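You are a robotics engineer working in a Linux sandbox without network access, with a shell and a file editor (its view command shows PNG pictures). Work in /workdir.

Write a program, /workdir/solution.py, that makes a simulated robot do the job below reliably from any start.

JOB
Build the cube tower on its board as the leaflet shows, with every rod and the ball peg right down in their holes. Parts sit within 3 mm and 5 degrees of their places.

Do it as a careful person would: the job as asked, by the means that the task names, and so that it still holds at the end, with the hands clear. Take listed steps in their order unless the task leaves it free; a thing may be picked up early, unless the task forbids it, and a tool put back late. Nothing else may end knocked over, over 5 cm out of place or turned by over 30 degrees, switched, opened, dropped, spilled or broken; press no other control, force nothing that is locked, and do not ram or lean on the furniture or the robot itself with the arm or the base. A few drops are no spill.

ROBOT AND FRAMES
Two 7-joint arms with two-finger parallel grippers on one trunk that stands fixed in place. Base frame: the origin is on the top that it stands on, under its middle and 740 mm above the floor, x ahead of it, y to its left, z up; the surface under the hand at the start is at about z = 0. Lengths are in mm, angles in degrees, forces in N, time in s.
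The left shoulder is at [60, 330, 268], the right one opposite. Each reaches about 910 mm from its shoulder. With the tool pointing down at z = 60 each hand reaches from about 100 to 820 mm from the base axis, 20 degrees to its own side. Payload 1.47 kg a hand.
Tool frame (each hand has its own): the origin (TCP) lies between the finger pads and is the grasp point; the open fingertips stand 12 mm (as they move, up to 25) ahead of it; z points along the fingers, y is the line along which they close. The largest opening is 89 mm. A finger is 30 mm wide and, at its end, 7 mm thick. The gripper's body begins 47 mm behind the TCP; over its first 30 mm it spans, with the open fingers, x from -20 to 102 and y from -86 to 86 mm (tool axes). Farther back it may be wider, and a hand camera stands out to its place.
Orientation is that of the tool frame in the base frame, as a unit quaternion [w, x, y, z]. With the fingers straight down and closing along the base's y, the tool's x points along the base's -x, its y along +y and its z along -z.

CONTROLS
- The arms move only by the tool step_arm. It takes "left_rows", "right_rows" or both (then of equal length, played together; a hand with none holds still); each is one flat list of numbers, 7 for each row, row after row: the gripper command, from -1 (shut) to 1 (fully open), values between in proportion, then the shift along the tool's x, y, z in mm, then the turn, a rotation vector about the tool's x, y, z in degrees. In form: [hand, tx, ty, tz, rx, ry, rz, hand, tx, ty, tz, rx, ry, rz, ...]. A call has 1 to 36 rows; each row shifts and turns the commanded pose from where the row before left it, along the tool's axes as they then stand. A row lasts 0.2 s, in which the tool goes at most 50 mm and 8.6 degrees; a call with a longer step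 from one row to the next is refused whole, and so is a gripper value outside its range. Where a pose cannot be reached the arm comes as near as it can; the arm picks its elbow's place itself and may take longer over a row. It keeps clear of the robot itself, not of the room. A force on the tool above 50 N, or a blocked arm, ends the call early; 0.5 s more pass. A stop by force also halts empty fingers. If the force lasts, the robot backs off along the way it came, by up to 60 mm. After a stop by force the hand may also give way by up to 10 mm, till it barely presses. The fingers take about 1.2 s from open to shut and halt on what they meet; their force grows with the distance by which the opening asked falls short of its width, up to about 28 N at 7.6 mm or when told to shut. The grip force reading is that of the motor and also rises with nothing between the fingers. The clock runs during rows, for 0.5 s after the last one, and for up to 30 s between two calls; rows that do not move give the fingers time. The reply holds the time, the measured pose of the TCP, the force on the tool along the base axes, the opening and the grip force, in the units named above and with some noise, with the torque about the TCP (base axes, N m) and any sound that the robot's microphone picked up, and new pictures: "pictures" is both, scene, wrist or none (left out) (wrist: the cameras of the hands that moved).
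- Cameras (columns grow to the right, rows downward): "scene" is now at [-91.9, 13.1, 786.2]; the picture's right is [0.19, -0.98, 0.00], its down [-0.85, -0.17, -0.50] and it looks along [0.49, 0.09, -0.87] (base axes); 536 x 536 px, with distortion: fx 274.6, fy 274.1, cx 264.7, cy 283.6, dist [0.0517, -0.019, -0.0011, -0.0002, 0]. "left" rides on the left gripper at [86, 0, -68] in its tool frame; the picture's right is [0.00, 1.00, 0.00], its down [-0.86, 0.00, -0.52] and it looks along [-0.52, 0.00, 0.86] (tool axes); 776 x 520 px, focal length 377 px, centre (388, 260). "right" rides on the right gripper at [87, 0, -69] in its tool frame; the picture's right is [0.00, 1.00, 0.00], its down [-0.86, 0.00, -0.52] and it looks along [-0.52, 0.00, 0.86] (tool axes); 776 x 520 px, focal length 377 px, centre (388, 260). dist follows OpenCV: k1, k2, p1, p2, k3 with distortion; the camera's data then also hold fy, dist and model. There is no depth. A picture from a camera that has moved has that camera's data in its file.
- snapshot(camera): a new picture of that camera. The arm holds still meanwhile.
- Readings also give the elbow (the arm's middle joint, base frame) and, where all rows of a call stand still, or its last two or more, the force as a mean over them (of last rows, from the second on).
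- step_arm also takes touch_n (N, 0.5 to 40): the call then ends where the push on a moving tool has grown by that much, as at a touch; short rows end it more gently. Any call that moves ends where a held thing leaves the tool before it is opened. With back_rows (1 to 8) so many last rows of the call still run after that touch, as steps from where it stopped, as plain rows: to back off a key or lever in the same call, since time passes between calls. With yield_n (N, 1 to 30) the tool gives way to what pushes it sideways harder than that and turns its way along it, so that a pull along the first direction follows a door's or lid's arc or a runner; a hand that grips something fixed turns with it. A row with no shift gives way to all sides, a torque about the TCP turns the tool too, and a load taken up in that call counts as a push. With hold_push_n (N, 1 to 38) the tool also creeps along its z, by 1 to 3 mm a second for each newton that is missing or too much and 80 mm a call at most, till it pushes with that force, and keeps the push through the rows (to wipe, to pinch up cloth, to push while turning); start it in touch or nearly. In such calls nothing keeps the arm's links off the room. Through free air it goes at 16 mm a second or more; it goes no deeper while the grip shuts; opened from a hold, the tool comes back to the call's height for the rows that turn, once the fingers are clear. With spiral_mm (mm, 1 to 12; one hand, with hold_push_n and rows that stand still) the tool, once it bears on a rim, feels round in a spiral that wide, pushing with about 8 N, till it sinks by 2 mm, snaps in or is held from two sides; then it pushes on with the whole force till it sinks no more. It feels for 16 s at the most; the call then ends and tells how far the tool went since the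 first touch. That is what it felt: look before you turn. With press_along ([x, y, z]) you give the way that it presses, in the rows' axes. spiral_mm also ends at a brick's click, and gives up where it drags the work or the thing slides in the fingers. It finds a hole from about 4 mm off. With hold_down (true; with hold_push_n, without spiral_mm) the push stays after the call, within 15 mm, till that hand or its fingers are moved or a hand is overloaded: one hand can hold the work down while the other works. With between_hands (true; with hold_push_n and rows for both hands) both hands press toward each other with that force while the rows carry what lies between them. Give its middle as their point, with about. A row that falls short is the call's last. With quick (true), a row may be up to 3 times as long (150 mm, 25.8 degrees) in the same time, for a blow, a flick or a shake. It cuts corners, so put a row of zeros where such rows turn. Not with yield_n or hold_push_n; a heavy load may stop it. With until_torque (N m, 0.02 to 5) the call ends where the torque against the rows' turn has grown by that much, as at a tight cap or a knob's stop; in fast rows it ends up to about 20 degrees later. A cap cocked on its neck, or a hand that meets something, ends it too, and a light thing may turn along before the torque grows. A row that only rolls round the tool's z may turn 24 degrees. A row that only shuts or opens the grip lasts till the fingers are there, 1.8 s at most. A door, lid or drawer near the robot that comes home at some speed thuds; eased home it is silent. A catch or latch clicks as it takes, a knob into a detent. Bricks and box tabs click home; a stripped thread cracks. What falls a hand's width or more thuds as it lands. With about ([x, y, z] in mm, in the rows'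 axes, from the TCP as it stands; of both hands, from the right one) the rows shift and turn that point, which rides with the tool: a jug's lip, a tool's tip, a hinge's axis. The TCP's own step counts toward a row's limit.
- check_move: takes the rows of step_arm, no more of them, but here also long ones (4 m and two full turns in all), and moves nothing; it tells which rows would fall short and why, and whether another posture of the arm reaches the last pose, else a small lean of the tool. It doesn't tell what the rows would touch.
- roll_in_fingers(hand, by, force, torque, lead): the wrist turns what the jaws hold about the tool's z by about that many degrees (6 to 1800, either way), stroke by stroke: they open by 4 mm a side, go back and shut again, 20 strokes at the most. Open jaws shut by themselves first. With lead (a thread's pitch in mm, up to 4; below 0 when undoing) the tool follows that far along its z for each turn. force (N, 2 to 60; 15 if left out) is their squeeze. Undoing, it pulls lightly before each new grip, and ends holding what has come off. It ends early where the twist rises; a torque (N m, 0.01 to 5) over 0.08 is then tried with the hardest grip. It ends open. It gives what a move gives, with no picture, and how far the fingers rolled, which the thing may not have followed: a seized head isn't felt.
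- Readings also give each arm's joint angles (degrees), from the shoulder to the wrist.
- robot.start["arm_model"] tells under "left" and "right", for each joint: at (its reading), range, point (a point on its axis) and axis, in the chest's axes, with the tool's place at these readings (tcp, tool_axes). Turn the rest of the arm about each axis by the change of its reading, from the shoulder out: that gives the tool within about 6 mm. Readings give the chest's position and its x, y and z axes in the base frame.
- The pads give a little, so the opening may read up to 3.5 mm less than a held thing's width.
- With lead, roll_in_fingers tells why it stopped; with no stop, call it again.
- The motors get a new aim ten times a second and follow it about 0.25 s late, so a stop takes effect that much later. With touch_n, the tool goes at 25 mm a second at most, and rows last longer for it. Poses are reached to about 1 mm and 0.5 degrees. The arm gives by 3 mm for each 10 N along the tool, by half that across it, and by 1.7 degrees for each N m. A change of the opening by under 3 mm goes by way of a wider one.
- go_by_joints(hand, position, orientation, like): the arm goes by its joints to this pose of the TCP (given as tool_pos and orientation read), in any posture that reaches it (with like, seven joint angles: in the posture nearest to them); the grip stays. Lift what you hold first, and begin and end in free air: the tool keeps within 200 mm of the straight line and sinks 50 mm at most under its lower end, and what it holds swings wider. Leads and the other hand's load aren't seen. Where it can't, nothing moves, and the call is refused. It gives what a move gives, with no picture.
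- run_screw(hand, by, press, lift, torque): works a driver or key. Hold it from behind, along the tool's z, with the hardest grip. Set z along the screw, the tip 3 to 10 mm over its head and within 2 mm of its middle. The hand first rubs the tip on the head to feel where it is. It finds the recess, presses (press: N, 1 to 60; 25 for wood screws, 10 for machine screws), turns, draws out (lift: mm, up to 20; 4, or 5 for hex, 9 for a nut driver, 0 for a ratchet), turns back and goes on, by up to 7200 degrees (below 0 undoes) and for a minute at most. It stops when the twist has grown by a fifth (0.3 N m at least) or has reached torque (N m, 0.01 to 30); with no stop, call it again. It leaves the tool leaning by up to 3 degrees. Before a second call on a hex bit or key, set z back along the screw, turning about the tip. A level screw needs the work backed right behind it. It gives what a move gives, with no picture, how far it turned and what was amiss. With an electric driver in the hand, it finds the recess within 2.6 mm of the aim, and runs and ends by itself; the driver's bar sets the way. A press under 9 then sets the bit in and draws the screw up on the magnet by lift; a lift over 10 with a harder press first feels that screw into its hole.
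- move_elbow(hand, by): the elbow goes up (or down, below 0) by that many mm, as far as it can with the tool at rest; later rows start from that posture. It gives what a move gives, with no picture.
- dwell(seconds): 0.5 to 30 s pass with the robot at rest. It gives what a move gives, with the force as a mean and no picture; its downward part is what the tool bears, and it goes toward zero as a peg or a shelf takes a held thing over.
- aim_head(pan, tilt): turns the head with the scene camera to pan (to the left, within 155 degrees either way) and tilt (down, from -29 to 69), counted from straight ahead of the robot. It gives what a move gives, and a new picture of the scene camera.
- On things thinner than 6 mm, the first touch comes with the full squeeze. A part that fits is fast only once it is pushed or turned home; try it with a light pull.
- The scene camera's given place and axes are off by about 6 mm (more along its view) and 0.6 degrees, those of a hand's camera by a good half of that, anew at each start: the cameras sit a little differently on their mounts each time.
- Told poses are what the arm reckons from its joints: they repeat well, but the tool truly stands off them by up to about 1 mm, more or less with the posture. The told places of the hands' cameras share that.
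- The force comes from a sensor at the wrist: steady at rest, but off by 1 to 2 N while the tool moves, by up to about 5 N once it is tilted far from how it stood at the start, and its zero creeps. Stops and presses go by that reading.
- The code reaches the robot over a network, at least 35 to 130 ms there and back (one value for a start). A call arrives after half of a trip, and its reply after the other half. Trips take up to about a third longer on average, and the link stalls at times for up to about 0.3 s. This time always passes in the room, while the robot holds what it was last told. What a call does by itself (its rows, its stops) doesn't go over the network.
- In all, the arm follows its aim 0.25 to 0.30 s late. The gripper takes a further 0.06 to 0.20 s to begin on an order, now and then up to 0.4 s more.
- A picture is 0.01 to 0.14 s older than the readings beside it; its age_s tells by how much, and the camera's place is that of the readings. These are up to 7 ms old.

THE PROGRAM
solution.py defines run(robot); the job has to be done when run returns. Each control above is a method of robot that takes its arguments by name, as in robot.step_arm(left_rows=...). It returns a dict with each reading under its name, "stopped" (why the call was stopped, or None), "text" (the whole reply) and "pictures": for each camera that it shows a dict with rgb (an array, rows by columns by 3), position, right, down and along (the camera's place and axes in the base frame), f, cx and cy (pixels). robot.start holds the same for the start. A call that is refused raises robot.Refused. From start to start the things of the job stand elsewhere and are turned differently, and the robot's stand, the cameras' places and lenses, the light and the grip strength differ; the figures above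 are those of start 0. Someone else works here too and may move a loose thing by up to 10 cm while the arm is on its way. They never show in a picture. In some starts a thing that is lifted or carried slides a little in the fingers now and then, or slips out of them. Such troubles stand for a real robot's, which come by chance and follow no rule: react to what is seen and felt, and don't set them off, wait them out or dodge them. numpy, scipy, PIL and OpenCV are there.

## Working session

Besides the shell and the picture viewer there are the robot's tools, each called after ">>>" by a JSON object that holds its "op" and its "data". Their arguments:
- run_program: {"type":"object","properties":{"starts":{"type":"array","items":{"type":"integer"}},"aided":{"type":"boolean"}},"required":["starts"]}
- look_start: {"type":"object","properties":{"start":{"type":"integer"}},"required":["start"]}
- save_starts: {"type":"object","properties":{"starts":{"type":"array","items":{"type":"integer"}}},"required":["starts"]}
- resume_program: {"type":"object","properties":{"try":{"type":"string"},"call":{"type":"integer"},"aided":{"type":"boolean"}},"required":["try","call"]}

Start 0 reads:
t: 0.0
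left_tool_pos: [360.9, 290.0, 319.4]
left_orientation: [-0.001, 0.0, 1.0, 0.0]
left_force: [0.0, 0.0, 0.0]
left_torque: [0.0, 0.0, 0.0]
left_opening: 88.8
left_finger_force: 0.1
left_joint angles: [46.9, -40.4, -27.6, 132.0, -17.5, 85.2, -153.3]
left_elbow: [-28.2, 459.0, 521.0]
right_tool_pos: [507.7, -31.3, 345.0]
right_orientation: [0.0, -0.001, 1.0, 0.0]
right_force: [0.0, 0.0, 0.0]
right_torque: [0.0, 0.0, 0.0]
right_opening: 88.8
right_finger_force: 0.0
right_joint angles: [14.1, 13.3, 23.2, 82.2, -5.3, 85.5, -142.8]
right_elbow: [165.9, -282.2, 542.0]
chest position: [0.0, 0.0, 267.9]
chest axes: [[1.0, 0.0004, 0.0], [-0.0004, 1.0, 0.0], [0.0, 0.0, 1.0]]
head pan, tilt: [11.0, 60.2]
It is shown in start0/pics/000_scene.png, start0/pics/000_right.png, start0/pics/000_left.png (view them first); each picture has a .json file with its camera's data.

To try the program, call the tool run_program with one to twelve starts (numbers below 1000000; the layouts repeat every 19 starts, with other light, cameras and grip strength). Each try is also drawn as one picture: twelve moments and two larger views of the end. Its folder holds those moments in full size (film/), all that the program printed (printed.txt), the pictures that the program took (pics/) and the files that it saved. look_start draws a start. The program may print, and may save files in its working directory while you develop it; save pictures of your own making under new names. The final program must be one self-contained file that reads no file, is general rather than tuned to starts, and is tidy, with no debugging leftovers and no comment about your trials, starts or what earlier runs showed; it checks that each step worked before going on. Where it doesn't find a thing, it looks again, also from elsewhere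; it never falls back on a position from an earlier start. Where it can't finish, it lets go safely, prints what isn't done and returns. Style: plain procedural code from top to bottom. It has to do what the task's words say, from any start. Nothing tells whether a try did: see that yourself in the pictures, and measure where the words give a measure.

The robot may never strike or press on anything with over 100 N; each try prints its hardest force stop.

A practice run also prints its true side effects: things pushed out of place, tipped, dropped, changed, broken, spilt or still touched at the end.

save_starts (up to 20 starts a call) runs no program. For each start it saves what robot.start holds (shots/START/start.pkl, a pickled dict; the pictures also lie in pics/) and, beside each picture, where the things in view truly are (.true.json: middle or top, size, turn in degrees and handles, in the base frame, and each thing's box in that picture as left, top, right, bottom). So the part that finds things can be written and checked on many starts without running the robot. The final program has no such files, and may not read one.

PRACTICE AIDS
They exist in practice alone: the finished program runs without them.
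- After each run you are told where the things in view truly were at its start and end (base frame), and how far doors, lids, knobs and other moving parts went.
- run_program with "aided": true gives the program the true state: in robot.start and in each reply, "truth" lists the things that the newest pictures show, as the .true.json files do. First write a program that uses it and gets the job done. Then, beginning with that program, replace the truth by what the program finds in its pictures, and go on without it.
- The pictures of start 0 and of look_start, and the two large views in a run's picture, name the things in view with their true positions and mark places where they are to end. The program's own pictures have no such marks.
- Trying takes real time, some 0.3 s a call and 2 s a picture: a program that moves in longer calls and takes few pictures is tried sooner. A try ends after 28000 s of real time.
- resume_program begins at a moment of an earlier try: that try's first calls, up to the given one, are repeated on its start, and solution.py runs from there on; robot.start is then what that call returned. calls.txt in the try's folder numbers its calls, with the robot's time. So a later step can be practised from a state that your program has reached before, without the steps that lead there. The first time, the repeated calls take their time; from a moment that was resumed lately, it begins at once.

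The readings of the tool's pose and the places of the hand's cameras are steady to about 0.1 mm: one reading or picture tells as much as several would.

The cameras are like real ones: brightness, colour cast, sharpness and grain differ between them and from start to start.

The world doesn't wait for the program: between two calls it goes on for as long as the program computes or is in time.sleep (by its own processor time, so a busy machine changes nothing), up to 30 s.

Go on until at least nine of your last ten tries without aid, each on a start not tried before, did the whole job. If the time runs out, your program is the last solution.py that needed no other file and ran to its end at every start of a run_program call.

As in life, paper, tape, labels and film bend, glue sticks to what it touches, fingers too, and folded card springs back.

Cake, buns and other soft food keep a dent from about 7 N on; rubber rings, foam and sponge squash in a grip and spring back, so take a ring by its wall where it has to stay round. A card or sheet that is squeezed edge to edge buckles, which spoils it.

```bash
cd /workdir; ls -laR . | head -50; cat start0/pics/*.json; nproc; free -g; python3 -V
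```

```text
.:
total 16
drwxr-xr-x  4 agent agent 4096 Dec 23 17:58 .
drwxr-xr-x 22 root  root  4096 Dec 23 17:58 ..
drwxr-xr-x  2 agent agent 4096 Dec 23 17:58 pics
drwxr-xr-x  3 agent agent 4096 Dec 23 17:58 start0

./pics:
total 8
drwxr-xr-x 2 agent agent 4096 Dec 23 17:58 .
drwxr-xr-x 4 agent agent 4096 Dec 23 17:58 ..

./start0:
total 12
drwxr-xr-x 3 agent agent 4096 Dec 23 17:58 .
drwxr-xr-x 4 agent agent 4096 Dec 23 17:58 ..
drwxr-xr-x 2 agent agent 4096 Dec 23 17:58 pics

./start0/pics:
total 1368
drwxr-xr-x 2 agent agent   4096 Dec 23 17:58 .
drwxr-xr-x 3 agent agent   4096 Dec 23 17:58 ..
-rw-r--r-- 1 agent agent    194 Jan  1  1970 000_left.json
-rw-r--r-- 1 agent agent 502028 Jan  1  1970 000_left.png
-rw-r--r-- 1 agent agent    194 Jan  1  1970 000_right.json
-rw-r--r-- 1 agent agent 498589 Jan  1  1970 000_right.png
-rw-r--r-- 1 agent agent    272 Jan  1  1970 000_scene.json
-rw-r--r-- 1 agent agent 376268 Jan  1  1970 000_scene.png
{"position": [275.0, 290.3, 386.9], "right": [-0.0011, 1.0, -0.0024], "down": [0.8564, 0.0021, 0.5164], "along": [0.5164, -0.0015, -0.8564], "f": 377.3, "cx": 388.0, "cy": 260.0, "age_s": 0.134}{"position": [420.9, -31.2, 414.8], "right": [-0.0016, 1.0, -0.0019], "down": [0.8554, 0.0024, 0.5179], "along": [0.5179, -0.0008, -0.8554], "f": 377.3, "cx": 388.0, "cy": 260.0, "age_s": 0.115}{"position": [-91.9, 13.1, 786.2], "right": [0.1904, -0.9817, 0.0], "down": [-0.852, -0.1653, -0.4968], "along": [0.4878, 0.0946, -0.8678], "f": 274.6, "cx": 264.7, "cy": 283.6, "fy": 274.1, "dist": [0.0517, -0.019, -0.0011, -0.0002, 0], "model": "radial", "age_s": 0.125}2
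               total        used        free      shared  buff/cache   available
Mem:               3           0           3           0           0           3
Swap:              0           0           0
Python 3.13.15
```

View /workdir/start0/pics/000_scene.png

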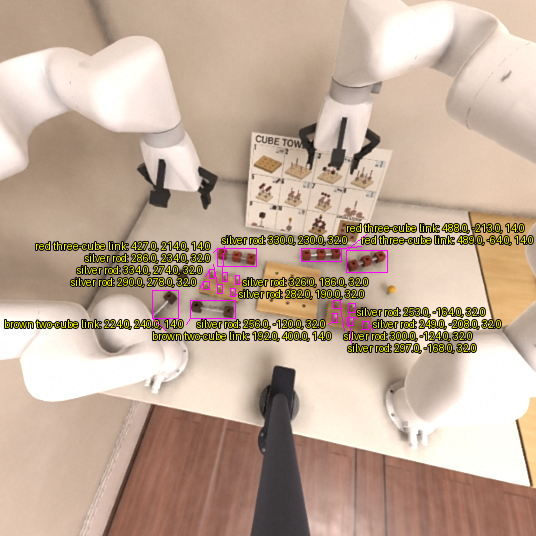

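View /workdir/start0/pics/000_right.png

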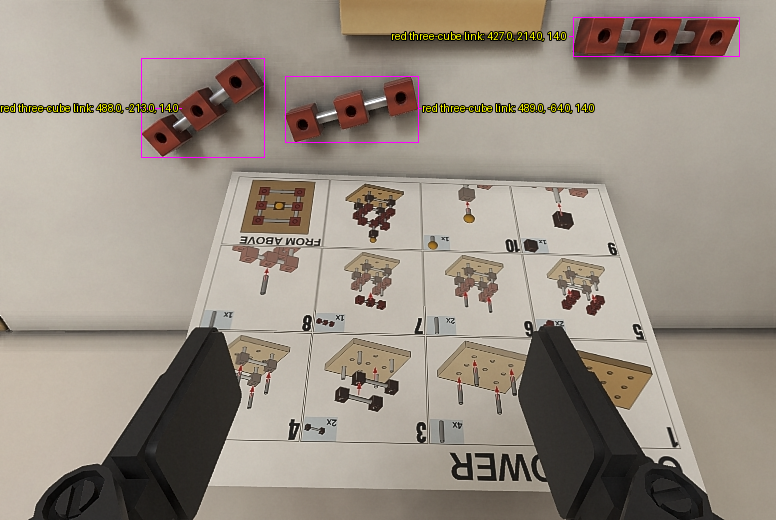

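View /workdir/start0/pics/000_left.png

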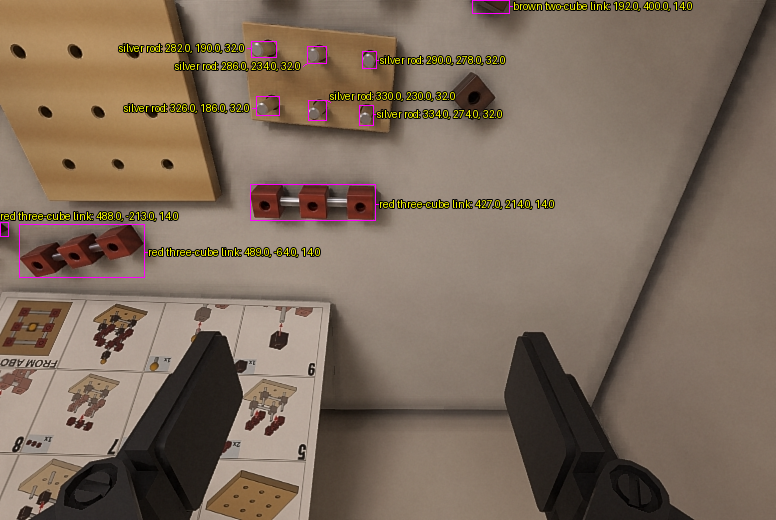

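>>> {"op": "save_starts", "data": {"starts": [0,1,2,3,4,5,6,7,8,9,10,11,12,13,14,15,16,17,18]}}

```text
shots/0: start.pkl, pics/000_scene.true.json, pics/000_right.true.json, pics/000_left.true.json
shots/1: start.pkl, pics/000_scene.true.json, pics/000_right.true.json, pics/000_left.true.json
shots/2: start.pkl, pics/000_scene.true.json, pics/000_right.true.json, pics/000_left.true.json
shots/3: start.pkl, pics/000_scene.true.json, pics/000_right.true.json, pics/000_left.true.json
shots/4: start.pkl, pics/000_scene.true.json, pics/000_right.true.json, pics/000_left.true.json
shots/5: start.pkl, pics/000_scene.true.json, pics/000_right.true.json, pics/000_left.true.json
shots/6: start.pkl, pics/000_scene.true.json, pics/000_right.true.json, pics/000_left.true.json
shots/7: start.pkl, pics/000_scene.true.json, pics/000_right.true.json, pics/000_left.true.json
shots/8: start.pkl, pics/000_scene.true.json, pics/000_right.true.json, pics/000_left.true.json
shots/9: start.pkl, pics/000_scene.true.json, pics/000_right.true.json, pics/000_left.true.json
shots/10: start.pkl, pics/000_scene.true.json, pics/000_right.true.json, pics/000_left.true.json
shots/11: start.pkl, pics/000_scene.true.json, pics/000_right.true.json, pics/000_left.true.json
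shots/12: start.pkl, pics/000_scene.true.json, pics/000_right.true.json, pics/000_left.true.json
shots/13: start.pkl, pics/000_scene.true.json, pics/000_right.true.json, pics/000_left.true.json
shots/14: start.pkl, pics/000_scene.true.json, pics/000_right.true.json, pics/000_left.true.json
shots/15: start.pkl, pics/000_scene.true.json, pics/000_right.true.json, pics/000_left.true.json
shots/16: start.pkl, pics/000_scene.true.json, pics/000_right.true.json, pics/000_left.true.json
shots/17: start.pkl, pics/000_scene.true.json, pics/000_right.true.json, pics/000_left.true.json
shots/18: start.pkl, pics/000_scene.true.json, pics/000_right.true.json, pics/000_left.true.json
```

```bash
cd /workdir; ls shots/0 shots/0/pics; cat shots/0/pics/000_scene.true.json; echo; cat shots/0/pics/000_left.true.json; echo; python3 -c "
import pickle
d=pickle.load(open('shots/0/start.pkl','rb'))
for k,v in d.items():
    if k=='pictures':
        for c,p in v.items(): print(c,{a:(b if a!='rgb' else b.shape) for a,b in p.items()})
    else: print(k,repr(v))
"; pip list 2>/dev/null
```

```text
shots/0:
pics
start.pkl

shots/0/pics:
000_left.json
000_left.png
000_left.true.json
000_right.json
000_right.png
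000_right.true.json
000_scene.json
000_scene.png
000_scene.true.json
{"time_s": 0.0, "things": [{"name": "silver rod", "centre": [290.0, 278.0, 32.0], "size": [10.0, 10.0, 48.0], "yaw": -95.0, "tilt": 0, "foot_top_z": [8.0, 56.0], "box": [203, 281, 209, 289]}, {"name": "silver rod", "centre": [286.0, 234.0, 32.0], "size": [10.0, 10.0, 48.0], "yaw": -95.0, "tilt": 0, "foot_top_z": [8.0, 56.0], "box": [217, 284, 222, 293]}, {"name": "silver rod", "centre": [282.0, 190.0, 32.0], "size": [10.0, 10.0, 48.0], "yaw": -95.0, "tilt": 0, "foot_top_z": [8.0, 56.0], "box": [230, 288, 235, 296]}, {"name": "silver rod", "centre": [334.0, 274.0, 32.0], "size": [10.0, 10.0, 48.0], "yaw": -95.0, "tilt": 0, "foot_top_z": [8.0, 56.0], "box": [209, 269, 214, 278]}, {"name": "brown two-cube link", "centre": [224.0, 240.0, 14.0], "size": [128.0, 28.0, 28.0], "yaw": 90.0, "tilt": 0, "foot_top_z": [0.0, 28.0], "box": [190, 300, 235, 318]}, {"name": "brown two-cube link", "centre": [192.0, 400.0, 14.0], "size": [128.0, 28.0, 28.0], "yaw": 156.0, "tilt": 0, "foot_top_z": [0.0, 28.0], "box": [152, 290, 178, 318]}, {"name": "silver rod", "centre": [330.0, 230.0, 32.0], "size": [10.0, 10.0, 48.0], "yaw": -95.0, "tilt": 0, "foot_top_z": [8.0, 56.0], "box": [222, 272, 227, 281]}, {"name": "silver rod", "centre": [326.0, 186.0, 32.0], "size": [10.0, 10.0, 48.0], "yaw": -95.0, "tilt": 0, "foot_top_z": [8.0, 56.0], "box": [235, 275, 239, 284]}, {"name": "silver rod", "centre": [256.0, -120.0, 32.0], "size": [10.0, 10.0, 48.0], "yaw": -94.0, "tilt": 0, "foot_top_z": [8.0, 56.0], "box": [332, 313, 337, 322]}, {"name": "silver rod", "centre": [253.0, -164.0, 32.0], "size": [10.0, 10.0, 48.0], "yaw": -94.0, "tilt": 0, "foot_top_z": [8.0, 56.0], "box": [347, 317, 353, 325]}, {"name": "red three-cube link", "centre":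 [489.0, -64.0, 14.0], "size": [128.0, 28.0, 28.0], "yaw": -76.0, "tilt": 0, "foot_top_z": [0.0, 28.0], "box": [301, 248, 341, 261]}, {"name": "red three-cube link", "centre": [488.0, -213.0, 14.0], "size": [128.0, 28.0, 28.0], "yaw": 121.0, "tilt": 0, "foot_top_z": [0.0, 28.0], "box": [346, 250, 387, 272]}, {"name": "silver rod", "centre": [249.0, -208.0, 32.0], "size": [10.0, 10.0, 48.0], "yaw": -94.0, "tilt": 0, "foot_top_z": [8.0, 56.0], "box": [362, 321, 369, 329]}, {"name": "silver rod", "centre": [300.0, -124.0, 32.0], "size": [10.0, 10.0, 48.0], "yaw": -94.0, "tilt": 0, "foot_top_z": [8.0, 56.0], "box": [333, 300, 340, 308]}, {"name": "red three-cube link", "centre": [427.0, 214.0, 14.0], "size": [128.0, 28.0, 28.0], "yaw": -91.0, "tilt": 0, "foot_top_z": [0.0, 28.0], "box": [217, 248, 256, 266]}, {"name": "silver rod", "centre": [297.0, -168.0, 32.0], "size": [10.0, 10.0, 48.0], "yaw": -94.0, "tilt": 0, "foot_top_z": [8.0, 56.0], "box": [348, 303, 355, 312]}]}
{"time_s": 0.0, "things": [{"name": "silver rod", "centre": [290.0, 278.0, 32.0], "size": [10.0, 10.0, 48.0], "yaw": -95.0, "tilt": 0, "foot_top_z": [8.0, 56.0], "box": [362, 51, 376, 68]}, {"name": "silver rod", "centre": [286.0, 234.0, 32.0], "size": [10.0, 10.0, 48.0], "yaw": -95.0, "tilt": 0, "foot_top_z": [8.0, 56.0], "box": [307, 46, 326, 63]}, {"name": "silver rod", "centre": [282.0, 190.0, 32.0], "size": [10.0, 10.0, 48.0], "yaw": -95.0, "tilt": 0, "foot_top_z": [8.0, 56.0], "box": [251, 41, 276, 57]}, {"name": "silver rod", "centre": [334.0, 274.0, 32.0], "size": [10.0, 10.0, 48.0], "yaw": -95.0, "tilt": 0, "foot_top_z": [8.0, 56.0], "box": [359, 105, 373, 125]}, {"name": "brown two-cube link", "centre": [224.0, 240.0, 14.0], "size": [128.0, 28.0, 28.0], "yaw": 90.0, "tilt": 0, "foot_top_z": [0.0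, 28.0]}, {"name": "brown two-cube link", "centre": [192.0, 400.0, 14.0], "size": [128.0, 28.0, 28.0], "yaw": 156.0, "tilt": 0, "foot_top_z": [0.0, 28.0], "box": [472, 0, 509, 13]}, {"name": "silver rod", "centre": [330.0, 230.0, 32.0], "size": [10.0, 10.0, 48.0], "yaw": -95.0, "tilt": 0, "foot_top_z": [8.0, 56.0], "box": [308, 100, 326, 120]}, {"name": "silver rod", "centre": [326.0, 186.0, 32.0], "size": [10.0, 10.0, 48.0], "yaw": -95.0, "tilt": 0, "foot_top_z": [8.0, 56.0], "box": [256, 96, 279, 115]}, {"name": "silver rod", "centre": [256.0, -120.0, 32.0], "size": [10.0, 10.0, 48.0], "yaw": -94.0, "tilt": 0, "foot_top_z": [8.0, 56.0]}, {"name": "silver rod", "centre": [253.0, -164.0, 32.0], "size": [10.0, 10.0, 48.0], "yaw": -94.0, "tilt": 0, "foot_top_z": [8.0, 56.0]}, {"name": "red three-cube link", "centre": [489.0, -64.0, 14.0], "size": [128.0, 28.0, 28.0], "yaw": -76.0, "tilt": 0, "foot_top_z": [0.0, 28.0], "box": [19, 224, 144, 277]}, {"name": "red three-cube link", "centre": [488.0, -213.0, 14.0], "size": [128.0, 28.0, 28.0], "yaw": 121.0, "tilt": 0, "foot_top_z": [0.0, 28.0], "box": [0, 222, 8, 236]}, {"name": "silver rod", "centre": [249.0, -208.0, 32.0], "size": [10.0, 10.0, 48.0], "yaw": -94.0, "tilt": 0, "foot_top_z": [8.0, 56.0]}, {"name": "silver rod", "centre": [300.0, -124.0, 32.0], "size": [10.0, 10.0, 48.0], "yaw": -94.0, "tilt": 0, "foot_top_z": [8.0, 56.0]}, {"name": "red three-cube link", "centre": [427.0, 214.0, 14.0], "size": [128.0, 28.0, 28.0], "yaw": -91.0, "tilt": 0, "foot_top_z": [0.0, 28.0], "box": [250, 184, 375, 220]}, {"name": "silver rod", "centre": [297.0, -168.0, 32.0], "size": [10.0, 10.0, 48.0], "yaw": -94.0, "tilt": 0, "foot_top_z": [8.0, 56.0]}]}
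stopped None
text 't: 0.0\nleft_tool_pos: [360.9, 290.0, 319.4]\nleft_orientation: [-0.001, 0.0, 1.0, 0.0]\nleft_force: [0.0, 0.0, 0.0]\nleft_torque: [0.0, 0.0, 0.0]\nleft_opening: 88.8\nleft_finger_force: 0.1\nleft_joint angles: [46.9, -40.4, -27.6, 132.0, -17.5, 85.2, -153.3]\nleft_elbow: [-28.2, 459.0, 521.0]\nright_tool_pos: [507.7, -31.3, 345.0]\nright_orientation: [0.0, -0.001, 1.0, 0.0]\nright_force: [0.0, 0.0, 0.0]\nright_torque: [0.0, 0.0, 0.0]\nright_opening: 88.8\nright_finger_force: 0.0\nright_joint angles: [14.1, 13.3, 23.2, 82.2, -5.3, 85.5, -142.8]\nright_elbow: [165.9, -282.2, 542.0]\nchest position: [0.0, 0.0, 267.9]\nchest axes: [[1.0, 0.0004, 0.0], [-0.0004, 1.0, 0.0], [0.0, 0.0, 1.0]]\nhead pan, tilt: [11.0, 60.2]'
t 0.0
left_tool_pos [360.9, 290.0, 319.4]
left_orientation [-0.001, 0.0, 1.0, 0.0]
left_force [0.0, 0.0, 0.0]
left_torque [0.0, 0.0, 0.0]
left_opening 88.8
left_finger_force 0.1
left_joint angles [46.9, -40.4, -27.6, 132.0, -17.5, 85.2, -153.3]
left_elbow [-28.2, 459.0, 521.0]
right_tool_pos [507.7, -31.3, 345.0]
right_orientation [0.0, -0.001, 1.0, 0.0]
right_force [0.0, 0.0, 0.0]
right_torque [0.0, 0.0, 0.0]
right_opening 88.8
right_finger_force 0.0
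right_joint angles [14.1, 13.3, 23.2, 82.2, -5.3, 85.5, -142.8]
right_elbow [165.9, -282.2, 542.0]
chest position [0.0, 0.0, 267.9]
chest axes [[1.0, 0.0004, 0.0], [-0.0004, 1.0, 0.0], [0.0, 0.0, 1.0]]
head pan, tilt [11.0, 60.2]
scene {'position': array([-91.9,  13.1, 786.2]), 'right': array([ 0.1904, -0.9817,  0.    ]), 'down': array([-0.852 , -0.1653, -0.4968]), 'along': array([ 0.4878,  0.0946, -0.8678]), 'f': 274.6, 'cx': 264.7, 'cy': 283.6, 'fy': 274.1, 'dist': array([ 0.0517, -0.019 , -0.0011, -0.0002,  0.    ]), 'model': 'radial', 'age_s': 0.125, 'rgb': (536, 536, 3)}
right {'position': array([420.9, -31.2, 414.8]), 'right': array([-0.0016,  1.    , -0.0019]), 'down': array([0.8554, 0.0024, 0.5179]), 'along': array([ 5.179e-01, -8.000e-04, -8.554e-01]), 'f': 377.3, 'cx': 388.0, 'cy': 260.0, 'age_s': 0.115, 'rgb': (520, 776, 3)}
left {'position': array([275. , 290.3, 386.9]), 'right': array([-0.0011,  1.    , -0.0024]), 'down': array([0.8564, 0.0021, 0.5164]), 'along': array([ 0.5164, -0.0015, -0.8564]), 'f': 377.3, 'cx': 388.0, 'cy': 260.0, 'age_s': 0.134, 'rgb': (520, 776, 3)}
arm_model {'left': {'at': [46.88, -40.36, -27.61, 132.04, -17.46, 85.2, -153.31], 'range': [[-175.0, 175.0], [-116.0, 118.0], [-175.0, 175.0], [-3.0, 181.0], [-175.0, 175.0], [-95.0, 178.0], [-175.0, 175.0]], 'point': [[60.0, 330.0, 0.0], [60.0, 330.0, 0.0], [-69.7, 468.5, 223.3], [-27.7, 459.3, 253.4], [293.3, 324.1, 298.2], [293.3, 324.1, 298.2], [361.1, 289.9, 201.2]], 'axis': [[0.0, 0.0, -1.0], [0.73, 0.6835, 0.0], [0.4426, -0.4727, -0.762], [0.4054, 0.8634, -0.3002], [-0.8904, 0.4473, 0.0842], [0.4488, 0.8936, -0.0012], [0.0011, 0.0009, 1.0]], 'slides': [False, False, False, False, False, False, False], 'tcp': [361.0, 289.8, 51.4], 'tool_axes': [[-1.0, -0.0004, 0.0011], [-0.0004, 1.0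, -0.0009], [-0.0011, -0.0009, -1.0]]}, 'right': {'at': [14.11, 13.33, 23.23, 82.25, -5.27, 85.47, -142.83], 'range': [[-175.0, 175.0], [-116.0, 118.0], [-175.0, 175.0], [-3.0, 181.0], [-175.0, 175.0], [-95.0, 178.0], [-175.0, 175.0]], 'point': [[60.0, -330.0, 0.0], [60.0, -330.0, 0.0], [125.5, -313.5, 285.1], [166.0, -282.0, 274.0], [447.1, -77.5, 324.0], [447.1, -77.5, 324.0], [507.7, -31.6, 227.1]], 'axis': [[0.0, 0.0, 1.0], [-0.2438, 0.9698, 0.0], [0.2235, 0.0562, 0.9731], [-0.5963, 0.7976, 0.0909], [0.7941, 0.6027, -0.0786], [-0.6046, 0.7965, -0.0007], [0.0008, -0.0003, -1.0]], 'slides': [False, False, False, False, False, False, False], 'tcp': [507.8, -31.7, 77.3], 'tool_axes': [[-1.0, -0.0005, -0.0008], [-0.0005, 1.0, -0.0003], [0.0008, -0.0003, -1.0]]}}
```

```bash
cd /workdir; mkdir -p v; python3 -c "
from PIL import Image
im=Image.open('shots/0/pics/000_right.png').rotate(180).crop((60,20,620,360)).resize((1680,1020),Image.LANCZOS); im.save('v/a.png')
im=Image.open('shots/0/pics/000_scene.png').crop((120,110,440,360)).resize((1280,1000),Image.LANCZOS); im.save('v/b.png')
W=Image.new('RGB',(5*400,4*330))
for i in range(19):
    W.paste(Image.open(f'shots/{i}/pics/000_scene.png').crop((68,70,468,400)),((i%5)*400,(i//5)*330))
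W.save('v/c.png')
"; python3 -c "import numpy,scipy,cv2,PIL;print(numpy.__version__,scipy.__version__,cv2.__version__,PIL.__version__)"; python3 -c "import torch" ; python3 -c "import sklearn"; python3 -c "import matplotlib"; python3 -c "import numba"; which gcc
```

```text
2.3.5 1.16.1 4.12.0 12.3.0Traceback (most recent call last):
  File "<string>", line 1, in <module>
    import torch
ModuleNotFoundError: No module named 'torch'
Traceback (most recent call last):
  File "<string>", line 1, in <module>
    import sklearn
ModuleNotFoundError: No module named 'sklearn'
Traceback (most recent call last):
  File "<string>", line 1, in <module>
    import matplotlib
ModuleNotFoundError: No module named 'matplotlib'
Traceback (most recent call last):
  File "<string>", line 1, in <module>
    import numba
ModuleNotFoundError: No module named 'numba'
which: no gcc in (/usr/local/sbin:/usr/local/bin:/usr/sbin:/usr/bin:/sbin:/bin)
```

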